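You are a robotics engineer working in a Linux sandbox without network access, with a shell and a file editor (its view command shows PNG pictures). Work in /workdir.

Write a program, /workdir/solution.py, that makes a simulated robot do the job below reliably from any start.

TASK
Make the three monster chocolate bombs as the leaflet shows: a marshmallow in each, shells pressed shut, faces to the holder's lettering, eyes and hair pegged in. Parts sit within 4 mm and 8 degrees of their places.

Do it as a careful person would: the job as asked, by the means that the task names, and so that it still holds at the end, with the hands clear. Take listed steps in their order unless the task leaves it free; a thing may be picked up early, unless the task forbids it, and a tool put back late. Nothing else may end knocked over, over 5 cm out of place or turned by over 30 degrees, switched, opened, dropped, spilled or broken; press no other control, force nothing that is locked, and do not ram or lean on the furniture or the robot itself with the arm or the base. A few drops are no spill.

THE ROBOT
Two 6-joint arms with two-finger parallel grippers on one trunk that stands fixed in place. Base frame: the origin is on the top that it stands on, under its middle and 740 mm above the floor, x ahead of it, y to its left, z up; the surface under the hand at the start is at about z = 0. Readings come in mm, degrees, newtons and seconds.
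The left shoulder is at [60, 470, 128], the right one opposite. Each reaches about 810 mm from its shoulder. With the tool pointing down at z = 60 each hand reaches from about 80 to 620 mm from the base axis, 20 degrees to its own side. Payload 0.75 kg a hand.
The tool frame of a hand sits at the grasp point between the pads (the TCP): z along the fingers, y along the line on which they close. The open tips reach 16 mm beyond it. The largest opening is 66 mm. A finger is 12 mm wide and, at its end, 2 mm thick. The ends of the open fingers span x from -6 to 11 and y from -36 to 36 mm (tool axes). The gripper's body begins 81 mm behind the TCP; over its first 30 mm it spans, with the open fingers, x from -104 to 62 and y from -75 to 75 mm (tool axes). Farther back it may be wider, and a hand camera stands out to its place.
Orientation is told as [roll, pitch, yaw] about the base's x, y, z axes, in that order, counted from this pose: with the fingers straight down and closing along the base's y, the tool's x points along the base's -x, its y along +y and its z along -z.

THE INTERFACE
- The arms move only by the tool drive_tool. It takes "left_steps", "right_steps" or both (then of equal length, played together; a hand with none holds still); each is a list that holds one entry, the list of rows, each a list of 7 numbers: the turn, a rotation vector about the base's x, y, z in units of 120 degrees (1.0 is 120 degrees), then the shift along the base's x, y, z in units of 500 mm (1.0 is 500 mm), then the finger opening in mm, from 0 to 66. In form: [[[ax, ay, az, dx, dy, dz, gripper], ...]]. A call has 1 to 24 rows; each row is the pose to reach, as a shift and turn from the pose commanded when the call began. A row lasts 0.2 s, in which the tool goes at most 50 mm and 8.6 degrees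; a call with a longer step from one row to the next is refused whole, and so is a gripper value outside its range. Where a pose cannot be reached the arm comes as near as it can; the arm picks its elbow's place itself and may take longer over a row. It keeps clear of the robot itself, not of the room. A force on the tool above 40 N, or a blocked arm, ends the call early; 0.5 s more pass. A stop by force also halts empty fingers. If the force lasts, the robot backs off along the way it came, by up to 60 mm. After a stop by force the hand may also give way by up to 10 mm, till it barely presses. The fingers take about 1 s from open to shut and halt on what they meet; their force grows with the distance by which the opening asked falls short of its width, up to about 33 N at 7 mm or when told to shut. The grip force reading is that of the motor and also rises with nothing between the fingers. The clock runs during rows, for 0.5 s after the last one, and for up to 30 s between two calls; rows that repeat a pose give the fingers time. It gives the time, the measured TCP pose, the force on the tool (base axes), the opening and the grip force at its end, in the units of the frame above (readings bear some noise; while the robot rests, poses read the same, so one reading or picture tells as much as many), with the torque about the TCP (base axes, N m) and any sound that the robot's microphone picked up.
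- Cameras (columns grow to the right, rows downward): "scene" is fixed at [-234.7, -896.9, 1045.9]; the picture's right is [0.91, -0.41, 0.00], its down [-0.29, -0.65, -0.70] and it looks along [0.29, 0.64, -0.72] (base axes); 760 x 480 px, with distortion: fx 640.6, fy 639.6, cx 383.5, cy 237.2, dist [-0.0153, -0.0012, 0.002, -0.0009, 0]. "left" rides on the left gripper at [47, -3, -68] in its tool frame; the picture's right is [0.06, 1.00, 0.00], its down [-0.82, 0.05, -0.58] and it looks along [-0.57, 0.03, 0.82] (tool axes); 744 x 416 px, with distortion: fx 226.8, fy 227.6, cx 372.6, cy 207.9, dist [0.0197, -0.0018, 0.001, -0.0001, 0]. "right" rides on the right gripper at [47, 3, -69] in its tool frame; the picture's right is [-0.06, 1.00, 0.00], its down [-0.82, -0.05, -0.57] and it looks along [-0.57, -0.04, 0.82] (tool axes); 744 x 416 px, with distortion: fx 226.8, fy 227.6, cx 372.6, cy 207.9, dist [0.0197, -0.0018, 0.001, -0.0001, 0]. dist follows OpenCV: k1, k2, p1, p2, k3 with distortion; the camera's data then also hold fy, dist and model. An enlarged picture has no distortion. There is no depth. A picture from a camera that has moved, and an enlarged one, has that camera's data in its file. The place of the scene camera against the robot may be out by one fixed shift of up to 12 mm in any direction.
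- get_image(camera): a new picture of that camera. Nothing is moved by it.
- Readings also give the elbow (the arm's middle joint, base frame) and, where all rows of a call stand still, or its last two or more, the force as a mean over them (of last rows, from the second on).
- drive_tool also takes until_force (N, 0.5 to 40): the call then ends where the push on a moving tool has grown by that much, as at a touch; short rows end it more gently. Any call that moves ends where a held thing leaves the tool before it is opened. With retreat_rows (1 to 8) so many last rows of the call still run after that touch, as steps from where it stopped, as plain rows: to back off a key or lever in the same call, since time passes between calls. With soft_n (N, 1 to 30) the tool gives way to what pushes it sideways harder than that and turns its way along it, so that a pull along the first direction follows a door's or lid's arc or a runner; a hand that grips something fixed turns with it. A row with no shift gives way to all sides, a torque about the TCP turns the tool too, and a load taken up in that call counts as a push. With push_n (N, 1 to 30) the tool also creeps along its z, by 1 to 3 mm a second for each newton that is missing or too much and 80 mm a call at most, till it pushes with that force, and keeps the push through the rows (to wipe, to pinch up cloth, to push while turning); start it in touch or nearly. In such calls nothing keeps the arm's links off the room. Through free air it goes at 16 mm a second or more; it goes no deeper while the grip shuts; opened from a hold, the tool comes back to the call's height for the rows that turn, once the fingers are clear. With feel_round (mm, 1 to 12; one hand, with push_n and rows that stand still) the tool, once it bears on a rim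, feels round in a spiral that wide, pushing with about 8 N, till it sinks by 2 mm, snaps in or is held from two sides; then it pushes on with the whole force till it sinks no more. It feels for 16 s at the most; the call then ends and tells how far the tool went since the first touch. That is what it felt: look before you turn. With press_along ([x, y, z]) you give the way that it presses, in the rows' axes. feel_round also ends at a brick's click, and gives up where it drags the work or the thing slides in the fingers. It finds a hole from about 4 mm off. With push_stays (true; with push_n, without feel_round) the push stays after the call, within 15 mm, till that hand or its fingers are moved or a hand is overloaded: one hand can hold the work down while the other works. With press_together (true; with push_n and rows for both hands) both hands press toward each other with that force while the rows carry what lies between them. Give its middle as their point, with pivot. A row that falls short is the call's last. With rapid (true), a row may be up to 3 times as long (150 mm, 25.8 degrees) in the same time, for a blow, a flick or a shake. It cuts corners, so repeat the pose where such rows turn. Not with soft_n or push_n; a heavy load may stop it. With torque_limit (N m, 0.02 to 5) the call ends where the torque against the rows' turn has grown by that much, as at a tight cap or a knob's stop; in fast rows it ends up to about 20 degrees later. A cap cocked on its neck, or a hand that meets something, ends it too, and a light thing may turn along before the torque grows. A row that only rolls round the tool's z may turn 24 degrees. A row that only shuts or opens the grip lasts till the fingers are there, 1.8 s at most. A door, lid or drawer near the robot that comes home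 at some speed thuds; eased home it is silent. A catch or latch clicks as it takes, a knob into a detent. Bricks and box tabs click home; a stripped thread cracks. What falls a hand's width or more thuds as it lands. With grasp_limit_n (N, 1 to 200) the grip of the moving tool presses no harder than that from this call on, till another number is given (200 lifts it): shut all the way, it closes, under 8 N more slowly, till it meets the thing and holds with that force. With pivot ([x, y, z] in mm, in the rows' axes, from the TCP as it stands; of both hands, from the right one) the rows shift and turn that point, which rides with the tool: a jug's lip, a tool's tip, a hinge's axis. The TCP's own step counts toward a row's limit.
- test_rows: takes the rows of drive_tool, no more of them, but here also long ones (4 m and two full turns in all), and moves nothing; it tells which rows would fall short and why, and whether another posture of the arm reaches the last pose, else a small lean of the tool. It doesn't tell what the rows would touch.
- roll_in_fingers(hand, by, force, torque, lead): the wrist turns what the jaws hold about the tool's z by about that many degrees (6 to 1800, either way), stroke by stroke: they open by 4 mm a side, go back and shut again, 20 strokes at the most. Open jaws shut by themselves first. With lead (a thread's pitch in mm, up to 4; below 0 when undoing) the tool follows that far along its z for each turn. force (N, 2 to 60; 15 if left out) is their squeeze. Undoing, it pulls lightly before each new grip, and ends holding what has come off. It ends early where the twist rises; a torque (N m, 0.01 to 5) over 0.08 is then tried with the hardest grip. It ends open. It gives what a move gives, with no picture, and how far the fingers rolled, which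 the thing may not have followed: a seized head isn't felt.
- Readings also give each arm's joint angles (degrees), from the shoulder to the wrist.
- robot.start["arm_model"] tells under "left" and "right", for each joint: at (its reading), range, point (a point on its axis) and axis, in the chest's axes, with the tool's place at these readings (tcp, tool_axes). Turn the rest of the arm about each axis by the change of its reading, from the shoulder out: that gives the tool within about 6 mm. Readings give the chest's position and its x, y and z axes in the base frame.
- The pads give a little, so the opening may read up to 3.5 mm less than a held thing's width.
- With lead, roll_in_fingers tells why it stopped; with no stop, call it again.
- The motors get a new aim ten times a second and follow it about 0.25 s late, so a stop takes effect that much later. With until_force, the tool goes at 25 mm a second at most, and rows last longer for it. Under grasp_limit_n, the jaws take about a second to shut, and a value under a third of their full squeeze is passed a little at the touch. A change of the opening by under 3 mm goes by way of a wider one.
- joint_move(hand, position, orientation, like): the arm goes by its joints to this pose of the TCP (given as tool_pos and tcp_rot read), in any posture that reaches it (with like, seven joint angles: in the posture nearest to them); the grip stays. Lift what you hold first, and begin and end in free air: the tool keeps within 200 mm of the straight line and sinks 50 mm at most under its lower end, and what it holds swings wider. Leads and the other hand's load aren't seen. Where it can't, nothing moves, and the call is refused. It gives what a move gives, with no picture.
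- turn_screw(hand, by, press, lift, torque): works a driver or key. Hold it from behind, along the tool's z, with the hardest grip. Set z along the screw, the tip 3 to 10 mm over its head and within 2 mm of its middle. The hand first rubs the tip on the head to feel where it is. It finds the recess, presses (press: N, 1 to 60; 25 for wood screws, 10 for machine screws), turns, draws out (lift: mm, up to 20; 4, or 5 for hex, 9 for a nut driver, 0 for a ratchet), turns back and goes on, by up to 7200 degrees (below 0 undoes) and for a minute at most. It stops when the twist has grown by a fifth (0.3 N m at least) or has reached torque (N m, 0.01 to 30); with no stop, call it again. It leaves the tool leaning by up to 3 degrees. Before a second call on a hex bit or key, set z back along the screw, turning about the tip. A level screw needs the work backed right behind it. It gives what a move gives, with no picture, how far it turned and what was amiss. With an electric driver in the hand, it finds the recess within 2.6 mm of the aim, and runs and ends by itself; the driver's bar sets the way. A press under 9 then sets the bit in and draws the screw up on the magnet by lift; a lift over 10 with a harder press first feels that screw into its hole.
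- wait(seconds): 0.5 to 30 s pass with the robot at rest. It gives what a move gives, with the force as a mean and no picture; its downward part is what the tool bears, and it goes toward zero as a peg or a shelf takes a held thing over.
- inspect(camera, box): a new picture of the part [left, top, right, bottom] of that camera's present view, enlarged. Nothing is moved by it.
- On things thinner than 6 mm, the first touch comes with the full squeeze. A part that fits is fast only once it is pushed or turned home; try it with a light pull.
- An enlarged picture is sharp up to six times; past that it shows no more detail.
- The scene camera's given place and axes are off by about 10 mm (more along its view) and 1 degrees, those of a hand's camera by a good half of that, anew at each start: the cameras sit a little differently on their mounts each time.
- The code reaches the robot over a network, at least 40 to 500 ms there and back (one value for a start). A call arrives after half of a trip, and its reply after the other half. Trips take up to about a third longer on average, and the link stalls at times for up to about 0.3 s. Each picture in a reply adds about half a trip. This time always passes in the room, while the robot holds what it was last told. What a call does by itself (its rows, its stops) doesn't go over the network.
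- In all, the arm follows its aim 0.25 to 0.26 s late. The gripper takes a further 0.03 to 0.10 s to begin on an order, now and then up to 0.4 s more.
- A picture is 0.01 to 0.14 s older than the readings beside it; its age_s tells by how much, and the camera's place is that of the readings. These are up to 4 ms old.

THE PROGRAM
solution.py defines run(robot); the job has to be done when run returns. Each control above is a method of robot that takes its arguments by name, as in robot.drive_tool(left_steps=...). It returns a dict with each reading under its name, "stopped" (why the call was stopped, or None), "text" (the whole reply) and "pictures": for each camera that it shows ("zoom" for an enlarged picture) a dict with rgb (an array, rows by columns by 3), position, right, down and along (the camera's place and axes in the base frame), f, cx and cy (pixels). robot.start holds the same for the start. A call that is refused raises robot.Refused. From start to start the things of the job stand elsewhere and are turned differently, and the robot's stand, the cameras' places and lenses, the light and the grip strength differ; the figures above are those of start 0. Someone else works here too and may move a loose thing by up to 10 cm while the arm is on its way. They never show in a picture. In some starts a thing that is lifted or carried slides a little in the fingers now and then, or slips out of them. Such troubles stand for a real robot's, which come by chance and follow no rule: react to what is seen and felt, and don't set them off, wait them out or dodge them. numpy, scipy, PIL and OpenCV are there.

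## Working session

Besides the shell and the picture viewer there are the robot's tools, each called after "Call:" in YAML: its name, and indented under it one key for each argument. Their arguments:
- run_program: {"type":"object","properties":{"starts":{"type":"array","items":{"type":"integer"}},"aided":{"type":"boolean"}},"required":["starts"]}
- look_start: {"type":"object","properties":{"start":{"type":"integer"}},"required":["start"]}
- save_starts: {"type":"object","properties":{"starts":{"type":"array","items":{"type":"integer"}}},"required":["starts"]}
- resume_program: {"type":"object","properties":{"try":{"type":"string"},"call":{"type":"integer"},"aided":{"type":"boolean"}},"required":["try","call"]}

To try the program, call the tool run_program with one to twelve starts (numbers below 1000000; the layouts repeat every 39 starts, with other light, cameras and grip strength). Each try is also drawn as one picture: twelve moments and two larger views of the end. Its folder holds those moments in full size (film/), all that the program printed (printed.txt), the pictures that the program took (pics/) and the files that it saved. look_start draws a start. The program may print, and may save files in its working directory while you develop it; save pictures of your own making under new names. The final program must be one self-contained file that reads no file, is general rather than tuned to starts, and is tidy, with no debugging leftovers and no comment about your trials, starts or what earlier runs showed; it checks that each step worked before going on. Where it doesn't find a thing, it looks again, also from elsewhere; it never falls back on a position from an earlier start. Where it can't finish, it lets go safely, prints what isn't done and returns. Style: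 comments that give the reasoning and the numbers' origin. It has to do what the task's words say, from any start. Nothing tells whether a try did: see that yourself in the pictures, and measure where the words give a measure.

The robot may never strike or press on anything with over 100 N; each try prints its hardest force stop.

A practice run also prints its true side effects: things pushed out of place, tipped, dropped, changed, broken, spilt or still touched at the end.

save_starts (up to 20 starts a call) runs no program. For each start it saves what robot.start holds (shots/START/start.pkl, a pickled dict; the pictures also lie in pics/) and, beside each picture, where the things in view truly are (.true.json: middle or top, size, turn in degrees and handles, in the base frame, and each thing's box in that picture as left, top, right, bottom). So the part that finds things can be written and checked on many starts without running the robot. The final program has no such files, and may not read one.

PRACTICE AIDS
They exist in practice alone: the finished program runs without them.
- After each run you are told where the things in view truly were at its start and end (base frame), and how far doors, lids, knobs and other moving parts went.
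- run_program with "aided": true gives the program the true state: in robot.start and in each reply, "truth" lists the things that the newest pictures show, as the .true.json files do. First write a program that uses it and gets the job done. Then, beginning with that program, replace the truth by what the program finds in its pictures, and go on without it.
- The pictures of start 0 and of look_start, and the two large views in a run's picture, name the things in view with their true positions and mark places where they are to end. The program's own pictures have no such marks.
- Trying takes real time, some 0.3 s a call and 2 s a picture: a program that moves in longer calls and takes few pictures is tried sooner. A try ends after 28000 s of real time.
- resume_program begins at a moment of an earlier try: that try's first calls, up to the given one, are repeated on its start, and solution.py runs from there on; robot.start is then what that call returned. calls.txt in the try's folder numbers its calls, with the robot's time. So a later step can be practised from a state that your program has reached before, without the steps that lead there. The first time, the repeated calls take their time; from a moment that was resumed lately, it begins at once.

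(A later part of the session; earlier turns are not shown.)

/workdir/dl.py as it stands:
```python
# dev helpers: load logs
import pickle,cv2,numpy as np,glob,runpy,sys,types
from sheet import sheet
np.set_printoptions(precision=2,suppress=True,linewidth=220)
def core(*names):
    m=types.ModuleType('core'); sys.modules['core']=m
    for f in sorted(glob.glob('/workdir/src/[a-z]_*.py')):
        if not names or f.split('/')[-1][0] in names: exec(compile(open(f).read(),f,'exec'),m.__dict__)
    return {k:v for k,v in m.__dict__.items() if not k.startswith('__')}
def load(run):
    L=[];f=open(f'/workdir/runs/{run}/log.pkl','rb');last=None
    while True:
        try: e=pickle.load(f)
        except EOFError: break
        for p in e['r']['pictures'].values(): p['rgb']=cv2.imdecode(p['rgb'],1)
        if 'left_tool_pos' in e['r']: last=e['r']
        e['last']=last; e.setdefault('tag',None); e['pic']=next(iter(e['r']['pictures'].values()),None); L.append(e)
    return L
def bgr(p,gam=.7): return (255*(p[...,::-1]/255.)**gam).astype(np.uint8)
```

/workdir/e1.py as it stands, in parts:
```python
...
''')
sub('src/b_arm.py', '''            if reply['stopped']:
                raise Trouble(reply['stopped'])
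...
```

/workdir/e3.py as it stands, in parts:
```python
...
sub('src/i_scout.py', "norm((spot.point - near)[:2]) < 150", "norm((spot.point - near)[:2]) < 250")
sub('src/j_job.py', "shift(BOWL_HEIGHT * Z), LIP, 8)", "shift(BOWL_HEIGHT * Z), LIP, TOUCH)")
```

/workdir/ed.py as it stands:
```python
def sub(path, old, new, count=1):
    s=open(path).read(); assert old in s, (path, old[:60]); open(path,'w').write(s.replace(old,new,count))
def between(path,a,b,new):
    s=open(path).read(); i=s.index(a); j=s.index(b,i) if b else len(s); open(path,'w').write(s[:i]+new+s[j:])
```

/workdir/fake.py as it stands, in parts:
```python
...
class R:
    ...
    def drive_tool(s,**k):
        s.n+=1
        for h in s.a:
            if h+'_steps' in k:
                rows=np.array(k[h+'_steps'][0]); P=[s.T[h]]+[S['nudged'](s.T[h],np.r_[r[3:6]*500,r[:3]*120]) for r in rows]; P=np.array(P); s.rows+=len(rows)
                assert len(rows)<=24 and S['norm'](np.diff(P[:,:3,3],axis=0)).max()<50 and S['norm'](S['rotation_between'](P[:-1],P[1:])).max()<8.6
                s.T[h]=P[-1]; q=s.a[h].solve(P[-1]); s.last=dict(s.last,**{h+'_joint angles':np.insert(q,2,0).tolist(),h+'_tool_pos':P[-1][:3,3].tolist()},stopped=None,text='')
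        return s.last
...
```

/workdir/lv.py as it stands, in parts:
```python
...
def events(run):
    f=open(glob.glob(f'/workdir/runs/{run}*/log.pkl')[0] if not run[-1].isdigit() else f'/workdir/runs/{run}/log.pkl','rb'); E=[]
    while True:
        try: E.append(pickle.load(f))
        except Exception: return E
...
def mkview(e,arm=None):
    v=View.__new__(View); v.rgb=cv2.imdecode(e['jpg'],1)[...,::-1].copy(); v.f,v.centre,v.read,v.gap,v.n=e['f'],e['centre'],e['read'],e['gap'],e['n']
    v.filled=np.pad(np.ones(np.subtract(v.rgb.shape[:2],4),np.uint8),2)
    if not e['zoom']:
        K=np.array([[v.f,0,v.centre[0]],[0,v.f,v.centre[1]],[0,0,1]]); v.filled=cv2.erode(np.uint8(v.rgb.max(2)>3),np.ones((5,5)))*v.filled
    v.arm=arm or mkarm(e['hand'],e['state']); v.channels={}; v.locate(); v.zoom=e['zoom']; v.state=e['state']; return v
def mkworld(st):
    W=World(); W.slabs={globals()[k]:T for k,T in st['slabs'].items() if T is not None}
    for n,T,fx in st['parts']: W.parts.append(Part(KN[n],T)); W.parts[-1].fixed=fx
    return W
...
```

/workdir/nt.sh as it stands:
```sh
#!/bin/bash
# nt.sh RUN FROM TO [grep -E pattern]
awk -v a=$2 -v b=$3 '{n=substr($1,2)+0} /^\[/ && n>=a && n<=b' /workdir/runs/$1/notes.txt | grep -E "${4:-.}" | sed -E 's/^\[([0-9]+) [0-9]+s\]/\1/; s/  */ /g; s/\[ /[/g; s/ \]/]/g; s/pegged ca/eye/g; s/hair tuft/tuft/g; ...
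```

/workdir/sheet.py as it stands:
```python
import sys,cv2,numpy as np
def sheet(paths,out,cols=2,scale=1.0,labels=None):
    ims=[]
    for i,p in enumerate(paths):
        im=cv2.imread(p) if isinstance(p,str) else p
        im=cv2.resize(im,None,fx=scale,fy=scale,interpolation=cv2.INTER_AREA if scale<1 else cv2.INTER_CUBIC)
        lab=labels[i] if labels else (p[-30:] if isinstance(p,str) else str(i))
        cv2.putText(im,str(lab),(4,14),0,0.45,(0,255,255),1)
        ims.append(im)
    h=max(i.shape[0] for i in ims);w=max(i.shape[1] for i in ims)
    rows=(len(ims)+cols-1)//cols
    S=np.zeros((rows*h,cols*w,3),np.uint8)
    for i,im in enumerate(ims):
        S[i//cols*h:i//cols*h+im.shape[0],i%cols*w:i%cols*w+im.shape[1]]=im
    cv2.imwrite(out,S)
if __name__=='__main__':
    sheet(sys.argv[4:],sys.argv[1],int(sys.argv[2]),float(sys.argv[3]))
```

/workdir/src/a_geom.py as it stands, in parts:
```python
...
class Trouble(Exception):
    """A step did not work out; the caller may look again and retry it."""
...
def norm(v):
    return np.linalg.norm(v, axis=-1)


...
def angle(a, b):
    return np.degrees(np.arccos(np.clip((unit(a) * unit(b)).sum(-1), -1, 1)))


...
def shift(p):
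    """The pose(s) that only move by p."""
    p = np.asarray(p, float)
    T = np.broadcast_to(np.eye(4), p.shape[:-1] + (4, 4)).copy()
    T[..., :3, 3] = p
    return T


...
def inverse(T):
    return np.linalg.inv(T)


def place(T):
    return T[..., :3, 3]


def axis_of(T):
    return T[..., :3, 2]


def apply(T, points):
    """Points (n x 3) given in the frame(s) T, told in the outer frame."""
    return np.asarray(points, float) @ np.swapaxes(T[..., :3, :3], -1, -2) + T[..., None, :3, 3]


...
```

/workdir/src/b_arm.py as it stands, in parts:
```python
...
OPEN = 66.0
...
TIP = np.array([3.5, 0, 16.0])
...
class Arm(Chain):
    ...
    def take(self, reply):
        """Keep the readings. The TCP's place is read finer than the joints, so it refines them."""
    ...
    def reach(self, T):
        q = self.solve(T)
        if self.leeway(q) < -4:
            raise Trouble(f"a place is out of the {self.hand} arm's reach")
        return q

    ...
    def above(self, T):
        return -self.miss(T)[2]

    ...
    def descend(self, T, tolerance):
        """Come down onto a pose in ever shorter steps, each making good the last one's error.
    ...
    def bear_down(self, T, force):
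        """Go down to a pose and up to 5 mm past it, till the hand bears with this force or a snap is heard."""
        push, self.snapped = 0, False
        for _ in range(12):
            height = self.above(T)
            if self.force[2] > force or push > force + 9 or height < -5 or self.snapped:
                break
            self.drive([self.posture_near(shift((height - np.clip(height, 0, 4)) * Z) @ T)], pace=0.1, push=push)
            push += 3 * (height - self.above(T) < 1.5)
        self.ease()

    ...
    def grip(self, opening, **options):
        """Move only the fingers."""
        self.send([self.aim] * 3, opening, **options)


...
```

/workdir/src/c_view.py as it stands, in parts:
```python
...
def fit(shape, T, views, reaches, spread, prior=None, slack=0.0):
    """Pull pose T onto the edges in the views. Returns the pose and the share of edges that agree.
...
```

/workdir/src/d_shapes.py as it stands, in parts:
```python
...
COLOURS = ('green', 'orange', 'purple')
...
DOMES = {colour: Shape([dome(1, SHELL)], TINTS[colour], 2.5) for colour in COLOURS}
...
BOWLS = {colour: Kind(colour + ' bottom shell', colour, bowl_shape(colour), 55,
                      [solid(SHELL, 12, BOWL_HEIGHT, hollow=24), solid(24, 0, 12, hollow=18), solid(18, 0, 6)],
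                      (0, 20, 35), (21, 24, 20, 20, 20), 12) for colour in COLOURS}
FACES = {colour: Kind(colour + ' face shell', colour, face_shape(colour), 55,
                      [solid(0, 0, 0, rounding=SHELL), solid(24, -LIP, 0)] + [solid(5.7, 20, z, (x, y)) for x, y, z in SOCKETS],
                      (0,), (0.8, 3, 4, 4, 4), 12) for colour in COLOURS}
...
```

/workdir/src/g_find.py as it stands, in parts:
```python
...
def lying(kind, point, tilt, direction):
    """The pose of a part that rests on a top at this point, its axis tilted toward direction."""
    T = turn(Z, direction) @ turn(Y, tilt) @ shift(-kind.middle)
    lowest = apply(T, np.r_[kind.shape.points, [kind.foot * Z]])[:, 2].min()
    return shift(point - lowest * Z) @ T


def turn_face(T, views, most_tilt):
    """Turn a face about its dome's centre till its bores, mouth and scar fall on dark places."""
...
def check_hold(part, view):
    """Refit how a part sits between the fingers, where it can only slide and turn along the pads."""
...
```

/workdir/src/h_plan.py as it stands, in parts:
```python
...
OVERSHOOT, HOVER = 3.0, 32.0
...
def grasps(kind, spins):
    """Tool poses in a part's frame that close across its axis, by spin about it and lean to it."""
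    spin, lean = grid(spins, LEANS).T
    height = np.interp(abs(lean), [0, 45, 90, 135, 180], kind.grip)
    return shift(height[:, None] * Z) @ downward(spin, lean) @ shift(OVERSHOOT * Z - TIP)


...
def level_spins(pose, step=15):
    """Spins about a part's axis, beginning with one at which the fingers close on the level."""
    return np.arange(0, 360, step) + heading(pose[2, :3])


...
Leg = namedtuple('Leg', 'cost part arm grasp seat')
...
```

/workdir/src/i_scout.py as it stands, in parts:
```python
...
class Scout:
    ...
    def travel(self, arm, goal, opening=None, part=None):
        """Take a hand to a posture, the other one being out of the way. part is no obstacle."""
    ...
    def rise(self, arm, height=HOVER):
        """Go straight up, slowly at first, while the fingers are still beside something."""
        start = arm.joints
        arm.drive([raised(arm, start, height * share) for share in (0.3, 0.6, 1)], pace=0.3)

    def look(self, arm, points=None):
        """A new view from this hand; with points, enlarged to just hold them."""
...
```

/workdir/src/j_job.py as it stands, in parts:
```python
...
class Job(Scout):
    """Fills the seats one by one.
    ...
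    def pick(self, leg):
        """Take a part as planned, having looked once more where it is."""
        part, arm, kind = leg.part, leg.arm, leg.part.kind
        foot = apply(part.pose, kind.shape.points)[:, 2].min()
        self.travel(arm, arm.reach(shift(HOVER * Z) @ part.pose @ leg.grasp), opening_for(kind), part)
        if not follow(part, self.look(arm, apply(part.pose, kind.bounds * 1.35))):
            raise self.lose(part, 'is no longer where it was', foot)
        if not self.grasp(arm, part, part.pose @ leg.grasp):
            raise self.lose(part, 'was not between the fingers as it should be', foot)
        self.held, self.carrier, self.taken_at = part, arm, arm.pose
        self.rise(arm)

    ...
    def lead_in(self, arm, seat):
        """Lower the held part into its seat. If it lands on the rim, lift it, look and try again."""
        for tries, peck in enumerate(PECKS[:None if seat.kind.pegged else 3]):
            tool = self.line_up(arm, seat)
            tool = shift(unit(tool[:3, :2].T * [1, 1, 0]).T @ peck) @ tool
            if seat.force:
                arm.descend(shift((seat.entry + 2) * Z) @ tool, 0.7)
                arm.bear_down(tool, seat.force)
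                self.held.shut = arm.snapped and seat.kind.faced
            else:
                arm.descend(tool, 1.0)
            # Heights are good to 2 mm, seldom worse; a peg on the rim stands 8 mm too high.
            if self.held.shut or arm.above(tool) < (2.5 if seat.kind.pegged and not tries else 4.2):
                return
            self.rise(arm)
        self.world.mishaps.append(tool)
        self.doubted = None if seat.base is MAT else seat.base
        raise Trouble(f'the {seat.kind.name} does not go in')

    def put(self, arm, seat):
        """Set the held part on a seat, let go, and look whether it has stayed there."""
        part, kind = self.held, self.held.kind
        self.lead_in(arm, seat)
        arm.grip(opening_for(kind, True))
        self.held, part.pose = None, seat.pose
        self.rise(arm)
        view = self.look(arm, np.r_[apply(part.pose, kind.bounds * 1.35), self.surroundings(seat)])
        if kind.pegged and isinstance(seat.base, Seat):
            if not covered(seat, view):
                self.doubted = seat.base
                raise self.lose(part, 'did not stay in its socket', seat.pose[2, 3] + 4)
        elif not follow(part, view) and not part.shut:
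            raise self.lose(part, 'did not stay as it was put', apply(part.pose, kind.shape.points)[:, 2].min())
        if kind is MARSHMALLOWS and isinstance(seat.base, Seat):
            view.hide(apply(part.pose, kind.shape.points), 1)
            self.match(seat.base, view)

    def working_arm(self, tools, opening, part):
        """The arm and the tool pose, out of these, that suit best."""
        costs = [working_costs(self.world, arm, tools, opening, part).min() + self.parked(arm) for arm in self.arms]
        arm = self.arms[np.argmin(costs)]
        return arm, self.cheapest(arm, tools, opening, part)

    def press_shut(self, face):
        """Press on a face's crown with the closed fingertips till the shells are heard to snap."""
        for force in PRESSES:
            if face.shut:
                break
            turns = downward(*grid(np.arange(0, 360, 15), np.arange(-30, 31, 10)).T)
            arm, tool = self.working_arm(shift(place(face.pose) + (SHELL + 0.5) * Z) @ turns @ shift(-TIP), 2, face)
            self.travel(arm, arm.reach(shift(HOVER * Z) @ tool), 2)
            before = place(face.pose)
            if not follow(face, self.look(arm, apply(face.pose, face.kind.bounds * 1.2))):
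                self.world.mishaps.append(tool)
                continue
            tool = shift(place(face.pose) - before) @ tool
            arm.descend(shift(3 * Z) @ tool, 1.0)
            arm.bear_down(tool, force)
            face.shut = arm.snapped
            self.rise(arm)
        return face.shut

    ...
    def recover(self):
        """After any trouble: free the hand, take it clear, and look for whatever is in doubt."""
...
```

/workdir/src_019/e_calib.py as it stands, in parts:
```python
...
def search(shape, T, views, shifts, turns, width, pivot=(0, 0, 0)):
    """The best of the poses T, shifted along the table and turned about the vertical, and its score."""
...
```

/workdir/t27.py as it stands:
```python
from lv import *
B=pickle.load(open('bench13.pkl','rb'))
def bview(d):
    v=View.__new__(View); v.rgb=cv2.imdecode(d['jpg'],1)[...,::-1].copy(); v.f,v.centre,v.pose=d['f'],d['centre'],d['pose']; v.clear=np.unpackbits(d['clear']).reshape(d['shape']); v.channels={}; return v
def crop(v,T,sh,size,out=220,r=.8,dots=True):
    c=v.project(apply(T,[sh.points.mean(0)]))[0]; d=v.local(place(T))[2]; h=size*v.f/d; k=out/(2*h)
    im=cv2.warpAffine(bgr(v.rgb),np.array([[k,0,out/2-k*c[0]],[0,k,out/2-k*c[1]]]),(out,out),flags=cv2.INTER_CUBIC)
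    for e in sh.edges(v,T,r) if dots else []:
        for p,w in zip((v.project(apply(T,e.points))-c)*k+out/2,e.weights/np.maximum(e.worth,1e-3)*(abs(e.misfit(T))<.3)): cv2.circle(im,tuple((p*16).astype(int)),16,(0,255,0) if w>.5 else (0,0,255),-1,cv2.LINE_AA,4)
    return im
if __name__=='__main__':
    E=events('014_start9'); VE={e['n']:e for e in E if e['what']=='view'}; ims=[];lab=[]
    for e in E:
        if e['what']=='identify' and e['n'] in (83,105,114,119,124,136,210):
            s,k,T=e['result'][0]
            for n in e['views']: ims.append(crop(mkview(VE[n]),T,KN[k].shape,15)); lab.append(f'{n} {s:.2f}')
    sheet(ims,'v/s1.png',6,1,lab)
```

```bash
cd /workdir; cat > t44.py <<'E'
import re,glob,numpy as np
for d in sorted(glob.glob('runs/02[23]_*')+glob.glob('runs/019_*')+glob.glob('runs/016_*')):
    try: L=open(d+'/notes.txt').read().split('\n')
    except: continue
    g=None; out=[]
    for l in L:
        m=re.search(r'\]\s+grip ([\d.]+)',l)
        if m: g=float(m.group(1))
        m=re.search(r'hold (.{3,12}?) [\d.]+ (ok|BAD) gap ([\d.]+).*moved \[(.*?)\]',l)
        if m and g is not None:
            mv=np.array(m.group(4).split(),float); nm=m.group(1); nm=('F' if ' fa' in nm else 'B' if ' bo' in nm else nm[0])
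            out.append(f"{nm}{g:.1f}{float(m.group(3))-g:+.1f}/z{mv[2]:+.1f}/r{np.linalg.norm(mv[3:]):.0f}".replace('+0.0/z','/z')); g=None
        if 'held thing' in l and 'STOPPED' in l: out.append(f'LOST{g}'); g=None
    print(d[5:],' '.join(out))
E
python3 t44.py
```

```text
016_start6 LOST53.9
016_start9 
019_start0 B53.9/z-1.4/r2 B53.8/z-0.5/r1 B53.7/z-0.7/r0 m21.2/z-0.1/r0 m21.0/z-0.5/r0 m21.3/z-0.1/r0 F53.0/z-0.1/r1 F53.9/z-0.8/r0 F53.6/z-0.9/r1 e13.5/z-0.5/r3 e13.5/z+0.3/r2 e13.4/z-0.7/r3 e13.6/z+0.7/r1 e13.2/z-1.3/r1 e13.4/z-0.7/r3 h13.3/z-0.4/r2 h13.4/z+0.0/r1 h13.6-0.1/z-0.4/r2 h13.8/z-2.1/r2
019_start2 B54.2/z-0.2/r3 B53.2/z-0.4/r2 B53.4/z-0.0/r0 m21.0/z+0.2/r1 m21.3/z+0.1/r1 m21.0/z+0.1/r1 m21.0/z+0.2/r0 F53.2/z+0.3/r1 F52.8/z-1.3/r0 e13.5/z-1.0/r3 e13.2/z-2.2/r3 e13.3+1.2/z+1.0/r16
019_start21 B54.1/z-0.5/r0 B53.3/z-0.6/r0 B53.9/z-0.4/r1 m21.2/z-0.6/r2 m21.1/z+0.2/r1 m21.2/z+0.2/r1 F53.8/z+0.4/r2 F54.0/z-0.3/r1 F53.5/z-0.3/r0 e13.5/z-2.4/r3 e13.3/z-1.1/r2 e13.6/z-0.4/r2 e13.5/z-0.4/r2 e13.2/z-0.7/r2 e13.5/z-1.0/r3 h13.4/z+0.0/r1 h13.4/z-0.7/r1 h13.3/z-1.2/r2
019_start6 B53.4/z-0.4/r0 B53.1/z+0.1/r1 B53.4/z+0.4/r1 m21.2/z+0.7/r0 m21.3/z-0.1/r1 m20.8/z-0.7/r4 F53.5/z+0.1/r1
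022_start2 B54.2/z-0.1/r1 B53.7/z-0.2/r2 B53.5/z-0.3/r1 m21.0/z+0.2/r2 m20.9/z-1.5/r3 m21.3/z+0.2/r1 m21.4/z+0.1/r1 F54.0/z+0.4/r1 F53.1/z-1.5/r0 F54.1/z+0.3/r2 e13.7/z-1.0/r3 e13.6/z-0.7/r3 e13.7/z-0.9/r3 e13.6/z-0.6/r2 e13.7/z+0.1/r1 e13.2/z-2.5/r1 h13.8/z+0.1/r1 h13.6/z-0.7/r2 h13.3/z-0.5/r3
022_start3 B53.9/z-0.0/r1 B53.3+0.3/z-0.3/r2 B53.7/z+0.3/r3 m21.0/z-0.6/r0 m21.0/z-0.9/r1 m21.0/z+0.6/r1 F52.4/z+0.6/r2 F52.6/z-0.5/r1 F53.1/z+0.2/r1 e14.0/z-1.0/r2 e13.5/z-1.0/r1 e13.4+0.5/z-1.1/r2 e13.6/z-0.4/r2 e13.5/z-1.8/r3 e13.8-0.1/z-1.4/r2 e13.8/z-2.1/r3 h13.9/z+0.6/r1 h13.5/z+0.1/r1 h13.6/z+0.6/r0 h13.7/z-0.8/r2
022_start38 B53.9/z-0.2/r0 B53.1/z+0.1/r2 B54.2/z-0.4/r1 B53.4/z-0.1/r0 m21.1/z-0.3/r1 m21.1/z-0.3/r1 m20.9/z-1.7/r2 F53.9-0.4/z-2.0/r4 LOST53.0 F53.9/z-0.4/r1 LOST52.3 e13.5+0.1/z-0.0/r2 e13.2/z+0.2/r2 e13.5/z-1.2/r2 e13.4-0.1/z-0.5/r2 h13.3/z+0.2/r1 h13.5/z-0.1/r1
022_start6 B53.7/z-0.1/r0 B53.2/z-0.5/r0 B53.6/z+0.4/r1 m21.0/z-0.0/r0 m21.2-0.4/z-1.2/r1 m20.9/z-0.5/r4 F53.8-1.1/z-1.5/r5
023_start13 B53.6/z-1.0/r1 B54.0/z-1.5/r1 B53.5/z+0.3/r2 m21.4/z+0.0/r1 m21.1/z-0.2/r1 m21.0/z-0.5/r3 F54.1/z+0.0/r0 F54.0/z+0.0/r1 F53.2/z+0.0/r0 e13.8/z-0.9/r3 e13.8/z-1.3/r1 e13.2/z-0.8/r2 e13.5/z-0.8/r2 e13.6/z-0.6/r1 e13.4/z-0.5/r1 e13.4+0.3/z-3.0/r2 e13.5/z-3.2/r1 e13.6/z-2.6/r4 h13.8/z-0.4/r2 h13.6/z-1.6/r2 h13.7/z+0.3/r2 h13.2/z-1.1/r2 h13.5/z-2.1/r1 h13.5/z-1.3/r2
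023_start36 B53.5/z-0.2/r2 B54.0/z+0.8/r2 B53.5/z-0.8/r1 m21.1/z-0.2/r0 m21.2/z-0.8/r1 m20.8/z+0.1/r1 m20.9/z-0.3/r1 m21.0/z+0.2/r1 F52.2/z-0.1/r0 F54.0/z-1.2/r2 F54.1/z-0.9/r1 F54.0/z-0.9/r1 F54.1/z-0.4/r1 F54.2/z-1.6/r2 F53.9/z-1.2/r1 F53.6/z-1.0/r1 F53.3-1.1/z-2.0/r5 F53.5/z-0.3/r1 F54.2/z-0.2/r1 e13.6/z-0.5/r3 e13.7/z-0.6/r1 e13.5/z-0.4/r2 e13.6/z-1.4/r1 e13.4-0.1/z-1.3/r2 e13.7/z-2.4/r2 h13.6-0.1/z-0.1/r1
023_start38 B53.9/z-0.1/r1 B53.9-0.2/z-0.6/r1 B53.2/z+0.5/r1 m21.0/z-0.0/r0 m21.2/z-0.3/r1 m21.0/z-0.0/r0 F54.0/z+0.4/r0 F52.8/z-0.9/r1 F53.8-0.4/z+0.5/r3 e13.5/z-0.0/r2 e13.4/z-1.8/r1 e13.6/z-0.3/r2 e13.6/z-0.1/r2 e13.5/z-0.5/r2 e13.6/z-0.2/r1 e13.2/z-1.1/r0 h13.9/z+0.1/r1 h13.3/z-0.3/r2 h13.5/z+0.2/r2
023_start6 B53.8/z+0.2/r0 B54.0/z-0.7/r1 B53.5/z+0.2/r2 m20.9/z+0.2/r0 m21.1/z-1.0/r1 m21.2/z-0.9/r3 LOST53.8 F53.2/z+0.5/r1 F53.7/z+0.2/r1 e13.5/z-0.4/r2 e13.7/z-0.2/r2 e13.4/z-0.4/r2 e13.1/z-0.3/r2 h13.1/z+0.2/r1 h13.2/z+0.2/r1 h13.5/z-0.5/r1
```

```bash
cd /workdir; python3 - <<'E'
from ed import *
# listen for the snap all the time that a face is being set down or pressed
sub('src/b_arm.py',"""        push, self.snapped = 0, False
        for _ in range(12):""","""        push = 0
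        for _ in range(12):""")
sub('src/j_job.py',"""                arm.bear_down(tool, seat.force)
                self.held.shut = arm.snapped and seat.kind.faced
            else:
                arm.descend(tool, 1.0)
            # Heights are good to 2 mm, seldom worse; a peg on the rim stands 8 mm too high.
            if self.held.shut or arm.above(tool)""","""                arm.bear_down(tool, seat.force)
            else:
                arm.descend(tool, 1.0)
            # Heights are good to 2 mm, seldom worse; a peg on the rim stands 8 mm too high.
            if arm.snapped or arm.above(tool)""")
sub('src/j_job.py',"""        self.held, part.pose = None, seat.pose
        self.rise(arm)
""","""        self.held, part.pose = None, seat.pose
        self.rise(arm)
        part.shut = arm.snapped and kind.faced
""")
sub('src/j_job.py',"""        self.held, self.carrier, self.taken_at = part, arm, arm.pose
""","""        self.held, self.carrier, self.taken_at, arm.snapped = part, arm, arm.pose, False
""")
sub('src/j_job.py',"""            tool = shift(place(face.pose) - before) @ tool
            arm.descend(shift(3 * Z) @ tool, 1.0)
            arm.bear_down(tool, force)
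            face.shut = arm.snapped
            self.rise(arm)
""","""            tool, arm.snapped = shift(place(face.pose) - before) @ tool, False
            arm.descend(shift(3 * Z) @ tool, 1.0)
            arm.bear_down(tool, force)
            self.rise(arm)
            face.shut = arm.snapped
""")
E
mkdir -p exp; cat > exp/shake.py <<'E'

def shake_build(job):
    say = job.robot.say
    face = next(p for p in job.world.parts if p.kind is FACES['green'])
    kind = face.kind
    for force, h in ((12, .8), (12, 4), (12, 7), (12, 10), (6, .8), (25, .8), (25, 7), (33, .8), (12, .8), (12, .8)):
        try:
            kind.grip = (h, h, 4, 4, 4); kind.force = force
            tools = face.pose @ grasps(kind, level_spins(face.pose))
            arm, tool = job.working_arm(tools, OPEN, face)
            say('TRY', force, h, arm.hand, 'lean', angle(axis_of(tool), -Z).round())
            job.pick(Leg(0, face, arm, inverse(face.pose) @ tool, None))
            job.rise(arm, 25)
            for k in range(2):
                view = job.look(arm, apply(arm.pose @ face.hold, kind.bounds * 1.2)); check_hold(face, view)
                say('HELD', arm.gap, (inverse(face.hold)[:3] @ np.r_[TIP, 1]).round(1), 'grip force', job.robot.reply.get(arm.hand + '_gripper_force'))
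                if k: break
                rows = [[0, 0, 0, dx / 500, dy / 500, dz / 500, 0] for dx, dy, dz in [(0, 0, 60), (0, 0, 0)] * 4 + [(40, 0, 30), (-40, 0, 30)] * 3 + [(0, 40, 30), (0, -40, 30)] * 3 + [(0, 0, 0)] * 3]
                r = job.robot.drive_tool(**{arm.hand + '_steps': [rows]}, rapid=True); arm.take(r)
                if r['stopped']: arm.aim = arm.read.copy(); raise Trouble(r['stopped'])
            job.travel(arm, arm.reach(shift(HOVER * Z) @ job.taken_at), part=face)
            arm.descend(job.taken_at, 1.3); arm.grip(OPEN); job.held = None; job.rise(arm)
        except Trouble as t:
            say('LOST', t); job.upset = True
            if job.held: job.recover()
            else: job.recover()
            face = next((p for p in job.world.parts if p.kind is kind), None)
            if face is None: break
    return ['experiment']
Job.build = shake_build
def only_green(job, family, old=Job.lacking): return old(job, family) * (family in COLOURS)
Job.lacking = only_green
E
./mk.sh dev exp/shake.py
```

```text
2157 solution.py
```

Call:
run_program:
  starts: [9,45]
  aided: true

```text
start 9: the program ran to its end; ended at 419 s after 266 calls; force stops 0; side effects: none; picture: runs/024_start9/film.png
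truly, at the start (base frame, mm): case holder middle [272.0, 20.0, 26.0], turned 95.0 degrees; green bottom shell middle [249.0, 315.0, 24.0], turned -60.0 degrees; large marshmallow middle [360.0, -325.0, 22.0], turned -61.0 degrees; pegged candy eye middle [173.0, -131.0, 21.0], turned 64.0 degrees; pegged candy eye middle [169.0, -70.0, 21.0], turned -70.0 degrees; hair tuft middle [343.0, -150.0, 24.0], turned 5.0 degrees; orange bottom shell middle [387.0, 137.0, 24.0], turned -91.0 degrees; large marshmallow middle [437.0, -316.0, 22.0], turned 72.0 degrees; pegged candy eye middle [199.0, -371.0, 21.0], turned -89.0 degrees; pegged candy eye middle [113.0, 102.0, 9.0], turned 47.0 degrees; hair tuft middle [120.0, -5.0, 12.0], turned 8.0 degrees; purple bottom shell middle [106.0, 255.0, 12.0], turned -2.0 degrees; large marshmallow middle [448.0, -108.0, 22.0], turned -168.0 degrees; pegged candy eye middle [369.0, 45.0, 21.0], turned -159.0 degrees; pegged candy eye middle [176.0, -229.0, 21.0], turned 54.0 degrees; hair tuft middle [380.0, -90.0, 24.0], turned -97.0 degrees
truly, at the end (base frame, mm): case holder middle [272.0, 20.0, 26.0], turned 95.0 degrees; green bottom shell middle [249.0, 315.0, 24.0], turned -60.0 degrees; large marshmallow middle [360.0, -325.0, 22.0], turned -61.0 degrees; pegged candy eye middle [173.0, -131.0, 21.0], turned 64.0 degrees; pegged candy eye middle [169.0, -70.0, 21.0], turned -70.0 degrees; hair tuft middle [343.0, -150.0, 24.0], turned 5.0 degrees; orange bottom shell middle [387.0, 137.0, 24.0], turned -91.0 degrees; large marshmallow middle [437.0, -316.0, 22.0], turned 72.0 degrees; pegged candy eye middle [199.0, -371.0, 21.0], turned -89.0 degrees; pegged candy eye middle [113.0, 102.0, 9.0], turned 47.0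 degrees; hair tuft middle [120.0, -5.0, 12.0], turned 8.0 degrees; purple bottom shell middle [106.0, 255.0, 12.0], turned -2.0 degrees; large marshmallow middle [448.0, -108.0, 22.0], turned -168.0 degrees; pegged candy eye middle [369.0, 45.0, 21.0], turned -159.0 degrees; pegged candy eye middle [176.0, -229.0, 21.0], turned 54.0 degrees; hair tuft middle [380.0, -90.0, 24.0], turned -97.0 degrees
Not done: experiment
VERDICT off (381.1, 'green bottom') tilt 0 yaws [75, 3, 3] unseen 0 troubles 0

start 45: the program ran to its end; ended at 156 s after 94 calls; force stops 0; side effects: none; picture: runs/024_start45/film.png
truly, at the start (base frame, mm): case holder middle [290.0, 8.0, 26.0], turned -90.0 degrees; green bottom shell middle [194.0, 110.0, 24.0], turned -102.0 degrees; large marshmallow middle [375.0, -15.0, 22.0], turned 77.0 degrees; pegged candy eye middle [324.0, -338.0, 21.0], turned 131.0 degrees; pegged candy eye middle [416.0, -208.0, 21.0], turned -69.0 degrees; hair tuft middle [156.0, -257.0, 24.0], turned -120.0 degrees; orange bottom shell middle [343.0, 310.0, 24.0], turned 45.0 degrees; large marshmallow middle [445.0, -288.0, 22.0], turned 38.0 degrees; pegged candy eye middle [321.0, -239.0, 26.0], turned 0.0 degrees; pegged candy eye middle [379.0, -269.0, 21.0], turned 169.0 degrees; hair tuft middle [143.0, -69.0, 24.0], turned 123.0 degrees; purple bottom shell middle [148.0, 205.0, 24.0], turned 45.0 degrees; large marshmallow middle [196.0, -350.0, 22.0], turned -126.0 degrees; pegged candy eye middle [328.0, -151.0, 21.0], turned 59.0 degrees; pegged candy eye middle [108.0, -33.0, 9.0], turned -21.0 degrees; hair tuft middle [113.0, -228.0, 12.0], turned -170.0 degrees
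truly, at the end (base frame, mm): case holder middle [290.0, 8.0, 26.0], turned -90.0 degrees; green bottom shell middle [194.0, 110.0, 24.0], turned -102.0 degrees; large marshmallow middle [375.0, -15.0, 22.0], turned 77.0 degrees; pegged candy eye middle [324.0, -338.0, 21.0], turned 131.0 degrees; hair tuft middle [156.0, -257.0, 24.0], turned -120.0 degrees; orange bottom shell middle [343.0, 310.0, 24.0], turned 45.0 degrees; pegged candy eye middle [321.0, -239.0, 26.0], turned 0.0 degrees; pegged candy eye middle [379.0, -269.0, 21.0], turned 169.0 degrees; hair tuft middle [143.0, -69.0, 24.0], turned 123.0 degrees; purple bottom shell middle [148.0, 205.0, 24.0], turned 45.0 degrees; pegged candy eye middle [328.0, -151.0, 21.0], turned 59.0 degrees; pegged candy eye middle [108.0, -33.0, 9.0], turned -21.0 degrees; hair tuft middle [113.0, -228.0, 12.0], turned -170.0 degrees; green face shell middle [476.0, 353.0, 25.0], turned 66.0 degrees; orange face shell middle [110.0, 330.0, 20.0], turned 81.0 degrees; purple face shell middle [238.0, 283.0, 29.0], turned -161.0 degrees
CRASH n shake_build
    face = next(p for p in job.world.parts if p.kind is FACES['green'])
StopIteration

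VERDICT off (316.0, 'purple bottom') tilt 0 yaws [-23, 78, 78] unseen 0 troubles 0
```

```bash
cd /workdir; W=200 ./nt.sh 024_start9 0 999 'TRY|HELD|LOST|hold|descend|follow|STOP'; W=200 ./nt.sh 024_start45 0 999 'spots| id |->|calib|mount'
```

```text
93 TRY 12 0.8 left lean 1.0
95 follow gF 0 BAD moved [3 3 0 -0 -0 -5] [360.8 396.7 16.9] tilt 0.8@-142 yaw 3
95 LOST the gF is no longer where it was
108 TRY 12 4 left lean 1.0
110 follow gF 0.82 ok moved [-0.2 -0 0.1 -0.2 0.2 -0.1] [327.6 335.3 17.7] tilt 0.9@-177 yaw 20
113 descend 3 miss [0.4 1 0.7] rot 0.3 F [0 -1 2]
117 hold gF 0.8 ok gap 53.2 moved [0.1 1 -0.2 -0.3 -0.1 -0.3] [327.1 336.2 74.4] tilt 1.2@169 yaw 20
117 HELD 53.2 [-0.7 -1.3 -0.1] grip force None
119 hold gF 0.82 ok gap 53 moved [0 -0 -0.1 0 0 0] [335.3 333.1 86.4] tilt 2.5@163 yaw 20
119 HELD 53 [-0.7 -1.2 0] grip force None
124 descend 4 miss [0.4 0.1 0.2] rot 0.3 F [-0 1 9] 0>-0.0/9
126 TRY 12 7 left lean 1.0
128 follow gF 0.8 ok moved [0.8 0.1 -0.2 0 -0.1 0.6] [328.3 335.4 17.6] tilt 1.0@-176 yaw 21
131 descend 3 miss [0.2 -0.4 0.3] rot 0.4 F [1 1 2]
135 hold gF 0.8 ok gap 52.9 moved [-0.4 0.1 -0.2 -0.2 -0 -0.5] [326.4 335.9 74.3] tilt 0.6@-155 yaw 20
135 HELD 52.9 [0.1 -0.6 3.7] grip force None
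137 hold gF 0.82 ok gap 52.9 moved [-0 -0 -0.1 0 0.1 -0.2] [331.7 333.5 81.6] tilt 1.9@162 yaw 20
137 HELD 52.9 [0.1 -0.6 3.8] grip force None
141 descend 3 miss [0.7 -0.2 -0.3] rot 0.3 F [-0 1 5]
143 TRY 12 10 left lean 1.0
145 follow gF 0.82 ok moved [-0.8 -0.2 0.3 0.1 -0.1 0.3] [327.5 335.2 17.8] tilt 1.1@-173 yaw 21
148 descend 3 miss [-0.2 -0.7 0.5] rot 0.3 F [0 -0 1]
152 hold gF 0.8 ok gap 52.3 moved [-0.4 0.3 -0.6 -0.2 0.2 -0.5] [325.1 334.8 74.5] tilt 0.5@177 yaw 21
152 HELD 52.3 [0.3 -0.2 5.9] grip force None
154 hold gF 0.79 ok gap 52.3 moved [-0 -0 -0.1 0.1 0.2 -0] [331.7 333.8 83.8] tilt 1.7@158 yaw 21
154 HELD 52.3 [0.3 -0.2 6.1] grip force None
158 descend 3 miss [-0.4 -0.9 -0.2] rot 0.6 F [0 1 5]
160 TRY 6 0.8 left lean 1.0
162 follow gF 0.8 ok moved [-0.1 0.7 -0.1 -0.2 0.1 -0] [327.4 336 17.7] tilt 0.9@176 yaw 21
165 descend 3 miss [-1.1 -0.2 -1.2] rot 0.3 F [1 -1 2]
169 hold gF 0.77 ok gap 54.4 moved [-0.3 0.4 -0.3 0.1 -0.2 -0.5] [326 336 73.7] tilt 0.7@-178 yaw 20
169 HELD 54.4 [0.2 -0.5 -1.9] grip force None
171 hold gF 0.81 ok gap 54.4 moved [0 -0 0.2 -0.3 -0 -0.2] [332.2 331.5 81.6] tilt 2.1@154 yaw 20
171 HELD 54.4 [0.2 -0.5 -2.1] grip force None
175 descend 3 miss [-0.2 -0.4 -0.2] rot 0.5 F [1 -1 2]
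177 TRY 25 0.8 left lean 1.0
179 follow gF 0.82 ok moved [1 0.2 0.1 0.2 -0.4 0.6] [328.4 336.2 17.8] tilt 1.4@-174 yaw 22
182 descend 3 miss [0.8 -0.4 0.4] rot 0.3 F [-2 0 1]
186 hold gF 0.73 ok gap 53.6 moved [-0.4 0.3 -0.1 -0.4 0.2 -0.7] [326.6 335.9 74.4] tilt 0.9@173 yaw 21
186 HELD 53.6 [0.3 -0.5 -2.5] grip force None
188 hold gF 0.74 ok gap 53.6 moved [0 -0 0.1 -0.3 -0.2 0] [331.5 331.4 85.5] tilt 2.7@156 yaw 21
188 HELD 53.6 [0.2 -0.4 -2.6] grip force None
192 descend 3 miss [-1.2 0.4 -0] rot 0.2 F [2 -0 5]
194 TRY 25 7 left lean 1.0
196 follow gF 0.84 ok moved [-0 -0.5 -0.2 -0.1 0.4 -0.3] [328.4 335.7 17.6] tilt 0.9@-178 yaw 21
199 descend 3 miss [0.8 0.6 0.3] rot 0.7 F [1 0 2]
203 hold gF 0.79 ok gap 52.9 moved [-0.4 0.5 -0.2 -0.1 -0 -0.5] [326.7 336.6 74.9] tilt 1.0@-176 yaw 21
203 HELD 52.9 [-0.4 -1.6 3.3] grip force None
205 hold gF 0.81 ok gap 52.9 moved [-0 -0 -0 -0 0.1 -0.1] [332.1 334.9 84.7] tilt 2.2@163 yaw 21
205 HELD 52.9 [-0.4 -1.6 3.4] grip force None
210 descend 4 miss [-0.2 0.4 -0.1] rot 0.2 F [-0 1 7] 0>0.1/7
212 TRY 33 0.8 left lean 1.0
214 follow gF 0.84 ok moved [0.2 -0.5 0.1 0 0 -0.2] [328.6 335.2 17.7] tilt 0.9@-178 yaw 21
217 descend 3 miss [0.2 -0.2 0.2] rot 0.6 F [1 0 1]
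221 hold gF 0.82 ok gap 53.2 moved [-0.3 0.4 -0.2 -0.3 -0.4 -0.7] [325.9 335 73] tilt 0.8@168 yaw 20
221 HELD 53.2 [0.2 -0.3 -3.3] grip force None
223 hold gF 0.83 ok gap 53.2 moved [-0 -0 0 -0 0.1 -0] [330.3 332.1 81.5] tilt 2.2@155 yaw 20
223 HELD 53.2 [0.2 -0.3 -3.3] grip force None
227 descend 3 miss [-0 -0.6 -0.3] rot 0.2 F [1 0 4]
229 TRY 12 0.8 left lean 1.0
231 follow gF 0.83 ok moved [-0.4 0.3 -0.1 0.1 -0.1 -0.1] [328.2 335.5 17.5] tilt 1.0@-171 yaw 21
234 descend 3 miss [-0.4 0.2 0.1] rot 0.1 F [0 -2 2]
238 hold gF 0.8 ok gap 54 moved [-0.2 0.9 0.1 -0.3 0 -0.4] [326.5 336.1 74.6] tilt 0.5@178 yaw 21
238 HELD 54 [-0 -0.7 -3.2] grip force None
240 hold gF 0.81 ok gap 54 moved [-0 0 0 -0.1 0.1 -0.1] [331.3 332.4 84.3] tilt 1.7@154 yaw 21
240 HELD 54 [0 -0.7 -3.2] grip force None
245 descend 4 miss [-0.6 -0.2 0] rot 0.3 F [-0 0 8] 0>-0.0/8
247 TRY 12 0.8 left lean 1.0
249 follow gF 0.81 ok moved [0.7 0.3 0.1 0.1 0.1 0.3] [328.9 335.8 17.7] tilt 1.0@-165 yaw 21
252 descend 3 miss [0.6 0.5 -0.4] rot 0.1 F [-1 0 1]
256 hold gF 0.82 ok gap 52.5 moved [-0.1 0.5 -0.1 -0.5 -0.1 -0.2] [328.4 336.2 74.1] tilt 1.0@-178 yaw 21
256 HELD 52.5 [-1 -1.4 -1.9] grip force None
258 hold gF 0.85 ok gap 52.5 moved [-0 0 0.1 -0.1 0.1 -0.1] [329.7 332 81.3] tilt 2.2@157 yaw 21
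258 HELD 52.5 [-0.9 -1.5 -1.9] grip force None
262 descend 3 miss [-0.1 -0.4 -0] rot 0.2 F [1 -1 3]
7 mount left 0.73 [2.93 2.41 -4.91]
13 mount left 0.81 [3.04 2.4 -5.07]
32 mount right 0.86 [-4.63 -1.4 3.01]
38 mount right 0.9 [-4.59 -1.38 3.06]
79 calibrated [array([-0.79, -0.29, -0.05, 2.27, 0.31, -1.83]), array([-0.07, -0.05, -0.13, 0.37, -0.44, 0.43])] [291.3 8.1 24] tilt 0.0@0 yaw -90 [301.4 7.9 12] tilt 0.0@0 yaw 0 [274.9 -239.2 25] til
79 spots g[477 353]0.92 g[192 114]0.40 p[238 282]0.98 p[151 207]0.44 o[111 329]0.95 o[348 310]0.85 dark[144 -69]0.99 dark[158 -257]0.98 dark[115 -228]0.96 white[448 -287]0.98 white[197 -349]0.97 white
81 id g [193 114 21] 1 gB/0:0.81 gB/0:0.80 gB/47:0.63
81 -> gB [195 110.3 23.1] tilt 0.3@81 yaw 2
83 id p [151 207 21] 1 pB/0:0.82 pB/0:0.81 pB/52:0.56
83 -> pB [148.9 205.5 22.9] tilt 0.2@-113 yaw 2
85 id p [239 283 21] 1 pF/2:0.79 pB/14:0.22 pB/16:0.21
85 -> pF [238 283.5 28.1] tilt 2.4@-106 yaw 109
87 id o [349 311 21] 1 oB/0:0.88 oB/0:0.87 oB/0:0.87
87 -> oB [343.1 309.9 24.4] tilt 0.2@44 yaw 27
89 id g [478 354 9] 1 gB/19:0.55 gB/20:0.54 gB/20:0.27
91 id g [478 354 9] 2 gB/18:0.35 gB/14:0.30 gB/14:0.23
93 id o [112 329 9] 1 oF/9:0.87 oB/2:0.34 oB/9:0.32
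93 -> oF [110.5 330.9 18.9] tilt 9.0@-178 yaw -9
93 spots g[477 353]0.92 dark[144 -69]0.99 dark[158 -257]0.98 dark[115 -228]0.96 white[448 -287]0.98 white[197 -349]0.97 white[378 -14]0.95 white[327 -338]0.87 white[382 -269]0.86 white[330 -152]0.86 w
```

```bash
cd /workdir; python3 lv.py 024_start45 89 91; cat t28.py
```

```text
from t27 import *
import time
def fmt(R): return ' '.join(f"{k.name.replace(' shell','')[-4:]}{angle(axis_of(T),Z):.0f}:{s:.2f}" for s,k,T in R[:3])
ims=[];lab=[]
for b in B:
    n=b['name'].split(); fam=n[0] if n[-1]=='shell' else 'dark' if n[-1]=='tuft' else 'white'
    if fam not in sys.argv[1:]: continue
    W=World(); W.slabs={globals()[k]:T for k,T in b['slabs'].items()}; V=[bview(d) for d in b['views']]
    R1=identify(fam,b['C']+[2,-3,0],V[:1],W,10.5); R=identify(fam,b['C']+[2,-3,0],V,W,10.5)
    print(n[-1][:4],b['tilt'],'|',fmt(R1),'|',fmt(R),(Part(*R[0][1:]).centre-b['C']).round(1))
    if b['tilt']: ims+=[crop(v,R[0][2],R[0][1].shape,17) for v in V]; lab+=[f"{b['tilt']} {R[0][0]:.2f}"]*len(V)
E=events('014_start9'); VE={e['n']:e for e in E if e['what']=='view'}
for e in E:
    if e['what']=='identify' and e['family'] in sys.argv[1:] and (e['n']<250 or e['n'] in (363,367,371,375,383)):
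        print(e['n'],len(e['views']),fmt(identify(e['family'],e['point'],[mkview(VE[n]) for n in e['views']],mkworld(VE[e['views'][-1]]['state']),10.5)))
sheet(ims,'v/s1.png',6,1,lab)
```

View /workdir/v/s1.png

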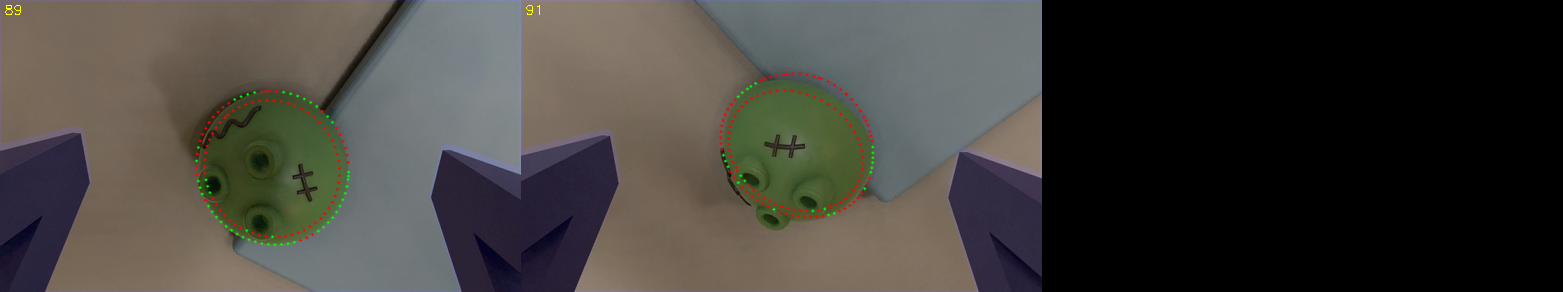

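```bash
cd /workdir; cat dl.py | head -40; cat t27.py; cat > t45.py <<'E'
from lv import *
import time
E=events('024_start45'); VE={e['n']:e for e in E if e['what']=='view'}
for e in E:
    if e['what']=='identify' and e['n'] in (89,91):
        V=[mkview(VE[n]) for n in e['views']]; W=mkworld(VE[e['views'][-1]]['state'])
        print(e['n'],[(round(s,2),k,place(T).round(1),angle(axis_of(T),Z).round()) for s,k,T in e['result']])
        steps=[np.arange(-15,15.1,2.5)]*2
        for kind in (FACES['green'],BOWLS['green']):
          for tilt in (0,20,35):
            for fl in (0,12):
                T,s=search(kind.shape,lying(kind,np.r_[e['point'][:2],fl],tilt,0),V,steps,[0] if tilt==0 else np.arange(0,360,30),2.2,kind.middle)
                out=''
                if kind.faced:
                    sp=np.array([4,4,4,12,12,15])
                    T2,a=fit(DOMES['green'],T,V,(5,3,2,1),sp,slack=.4); T3=turn_face(T2,V,45); T4,a4=fit(kind.shape,T3,V,(4,2,1.5,1,.7),sp,slack=.4)
                    out=(place(T2).round(1),round(a,2),angle(axis_of(T2),Z).round(),angle(axis_of(T3),Z).round(),round(a4,2),place(T4).round(1))
                print(kind.name,tilt,fl,round(s,2),place(T).round(1),out)
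E
python3 t45.py
```

```text
# dev helpers: load logs
import pickle,cv2,numpy as np,glob,runpy,sys,types
from sheet import sheet
np.set_printoptions(precision=2,suppress=True,linewidth=220)
def core(*names):
    m=types.ModuleType('core'); sys.modules['core']=m
    for f in sorted(glob.glob('/workdir/src/[a-z]_*.py')):
        if not names or f.split('/')[-1][0] in names: exec(compile(open(f).read(),f,'exec'),m.__dict__)
    return {k:v for k,v in m.__dict__.items() if not k.startswith('__')}
def load(run):
    L=[];f=open(f'/workdir/runs/{run}/log.pkl','rb');last=None
    while True:
        try: e=pickle.load(f)
        except EOFError: break
        for p in e['r']['pictures'].values(): p['rgb']=cv2.imdecode(p['rgb'],1)
        if 'left_tool_pos' in e['r']: last=e['r']
        e['last']=last; e.setdefault('tag',None); e['pic']=next(iter(e['r']['pictures'].values()),None); L.append(e)
    return L
def bgr(p,gam=.7): return (255*(p[...,::-1]/255.)**gam).astype(np.uint8)
from lv import *
B=pickle.load(open('bench13.pkl','rb'))
def bview(d):
    v=View.__new__(View); v.rgb=cv2.imdecode(d['jpg'],1)[...,::-1].copy(); v.f,v.centre,v.pose=d['f'],d['centre'],d['pose']; v.clear=np.unpackbits(d['clear']).reshape(d['shape']); v.channels={}; return v
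def crop(v,T,sh,size,out=220,r=.8,dots=True):
    c=v.project(apply(T,[sh.points.mean(0)]))[0]; d=v.local(place(T))[2]; h=size*v.f/d; k=out/(2*h)
    im=cv2.warpAffine(bgr(v.rgb),np.array([[k,0,out/2-k*c[0]],[0,k,out/2-k*c[1]]]),(out,out),flags=cv2.INTER_CUBIC)
    for e in sh.edges(v,T,r) if dots else []:
        for p,w in zip((v.project(apply(T,e.points))-c)*k+out/2,e.weights/np.maximum(e.worth,1e-3)*(abs(e.misfit(T))<.3)): cv2.circle(im,tuple((p*16).astype(int)),16,(0,255,0) if w>.5 else (0,0,255),-1,cv2.LINE_AA,4)
    return im
if __name__=='__main__':
    E=events('014_start9'); VE={e['n']:e for e in E if e['what']=='view'}; ims=[];lab=[]
    for e in E:
        if e['what']=='identify' and e['n'] in (83,105,114,119,124,136,210):
            s,k,T=e['result'][0]
            for n in e['views']: ims.append(crop(mkview(VE[n]),T,KN[k].shape,15)); lab.append(f'{n} {s:.2f}')
    sheet(ims,'v/s1.png',6,1,lab)
89 [(np.float64(0.55), 'green bottom shell', array([465.6, 355.1,   0.3]), np.float64(19.0)), (np.float64(0.54), 'green bottom shell', array([465.2, 355.8,  -0.9]), np.float64(20.0)), (np.float64(0.27), 'green bottom shell', array([466.4, 348.9,   9.4]), np.float64(20.0))]
green face shell 0 0 0.47 [468.  358.6   5. ] (array([469.9, 354.6,  14.5]), np.float64(0.73), np.float64(19.0), np.float64(27.0), np.float64(0.8), array([469.9, 354.1,  15.1]))
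green face shell 0 12 0.48 [470.5 353.6  17. ] (array([470.3, 354.1,  15.8]), np.float64(0.73), np.float64(15.0), np.float64(27.0), np.float64(0.79), array([469.9, 354. ,  15.1]))
green face shell 20 0 0.65 [468.5 355.1   9.4] (array([469.9, 354.1,  15.2]), np.float64(0.91), np.float64(29.0), np.float64(27.0), np.float64(0.79), array([469.9, 354.1,  15.1]))
green face shell 20 12 0.65 [474.5 351.1  21.4] (array([470.4, 354.4,  15.5]), np.float64(0.62), np.float64(18.0), np.float64(27.0), np.float64(0.79), array([469.9, 354.1,  15.1]))
green face shell 35 0 0.7 [473.8 354.4  15.8] (array([471.1, 353.1,  17.8]), np.float64(0.73), np.float64(19.0), np.float64(27.0), np.float64(0.79), array([469.9, 354. ,  15.1]))
green face shell 35 12 0.63 [476.3 349.4  27.8] (array([470.8, 354.3,  16. ]), np.float64(0.65), np.float64(27.0), np.float64(27.0), np.float64(0.8), array([469.9, 354. ,  15.1]))
green bottom shell 0 0 0.8 [470.5 353.6   0. ] 
green bottom shell 0 12 0.73 [475.5 348.6  12. ] 
green bottom shell 20 0 0.84 [468.5 357.    5.2] 
green bottom shell 20 12 0.8 [473.5 342.7  17.2] 
green bottom shell 35 0 0.81 [461.4 351.1   8.7] 
green bottom shell 35 12 0.73 [469.8 340.3  20.7] 
91 [(np.float64(0.35), 'green bottom shell', array([466.2, 354.8,   1.6]), np.float64(18.0)), (np.float64(0.3), 'green bottom shell', array([468.9, 352.8,   3.3]), np.float64(14.0)), (np.float64(0.23), 'green bottom shell', array([469.7, 357.4,   0.5]), np.float64(14.0))]
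green face shell 0 0 0.34 [473.  356.1   5. ] (array([471.2, 353.6,  17. ]), np.float64(0.61), np.float64(19.0), np.float64(24.0), np.float64(0.77), array([471.3, 354. ,  15.3]))
green face shell 0 12 0.42 [473.  353.6  17. ] (array([471. , 353.6,  16.4]), np.float64(0.8), np.float64(28.0), np.float64(24.0), np.float64(0.77), array([471.3, 354. ,  15.3]))
green face shell 20 0 0.52 [471.  355.1   9.4] (array([471.1, 353.8,  16. ]), np.float64(0.85), np.float64(28.0), np.float64(24.0), np.float64(0.77), array([471.3, 354. ,  15.3]))
green face shell 20 12 0.58 [471.  352.6  21.4] (array([471.1, 353.9,  15.8]), np.float64(0.84), np.float64(28.0), np.float64(24.0), np.float64(0.77), array([471.3, 354. ,  15.3]))
green face shell 35 0 0.61 [468.8 353.6  15.8] (array([470.9, 353.7,  16.1]), np.float64(0.88), np.float64(29.0), np.float64(24.0), np.float64(0.77), array([471.3, 354. ,  15.3]))
green face shell 35 12 0.44 [475.5 346.8  27.8] (array([472.2, 352.1,  21.2]), np.float64(0.37), np.float64(14.0), np.float64(24.0), np.float64(0.77), array([471.3, 354. ,  15.3]))
green bottom shell 0 0 0.68 [470.5 353.6   0. ] 
green bottom shell 0 12 0.61 [473.  348.6  12. ] 
green bottom shell 20 0 0.74 [467.1 355.5   5.2] 
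green bottom shell 20 12 0.61 [471.  342.7  17.2] 
green bottom shell 35 0 0.73 [461.4 351.1   8.7] 
green bottom shell 35 12 0.55 [470.5 342.   20.7] 
```

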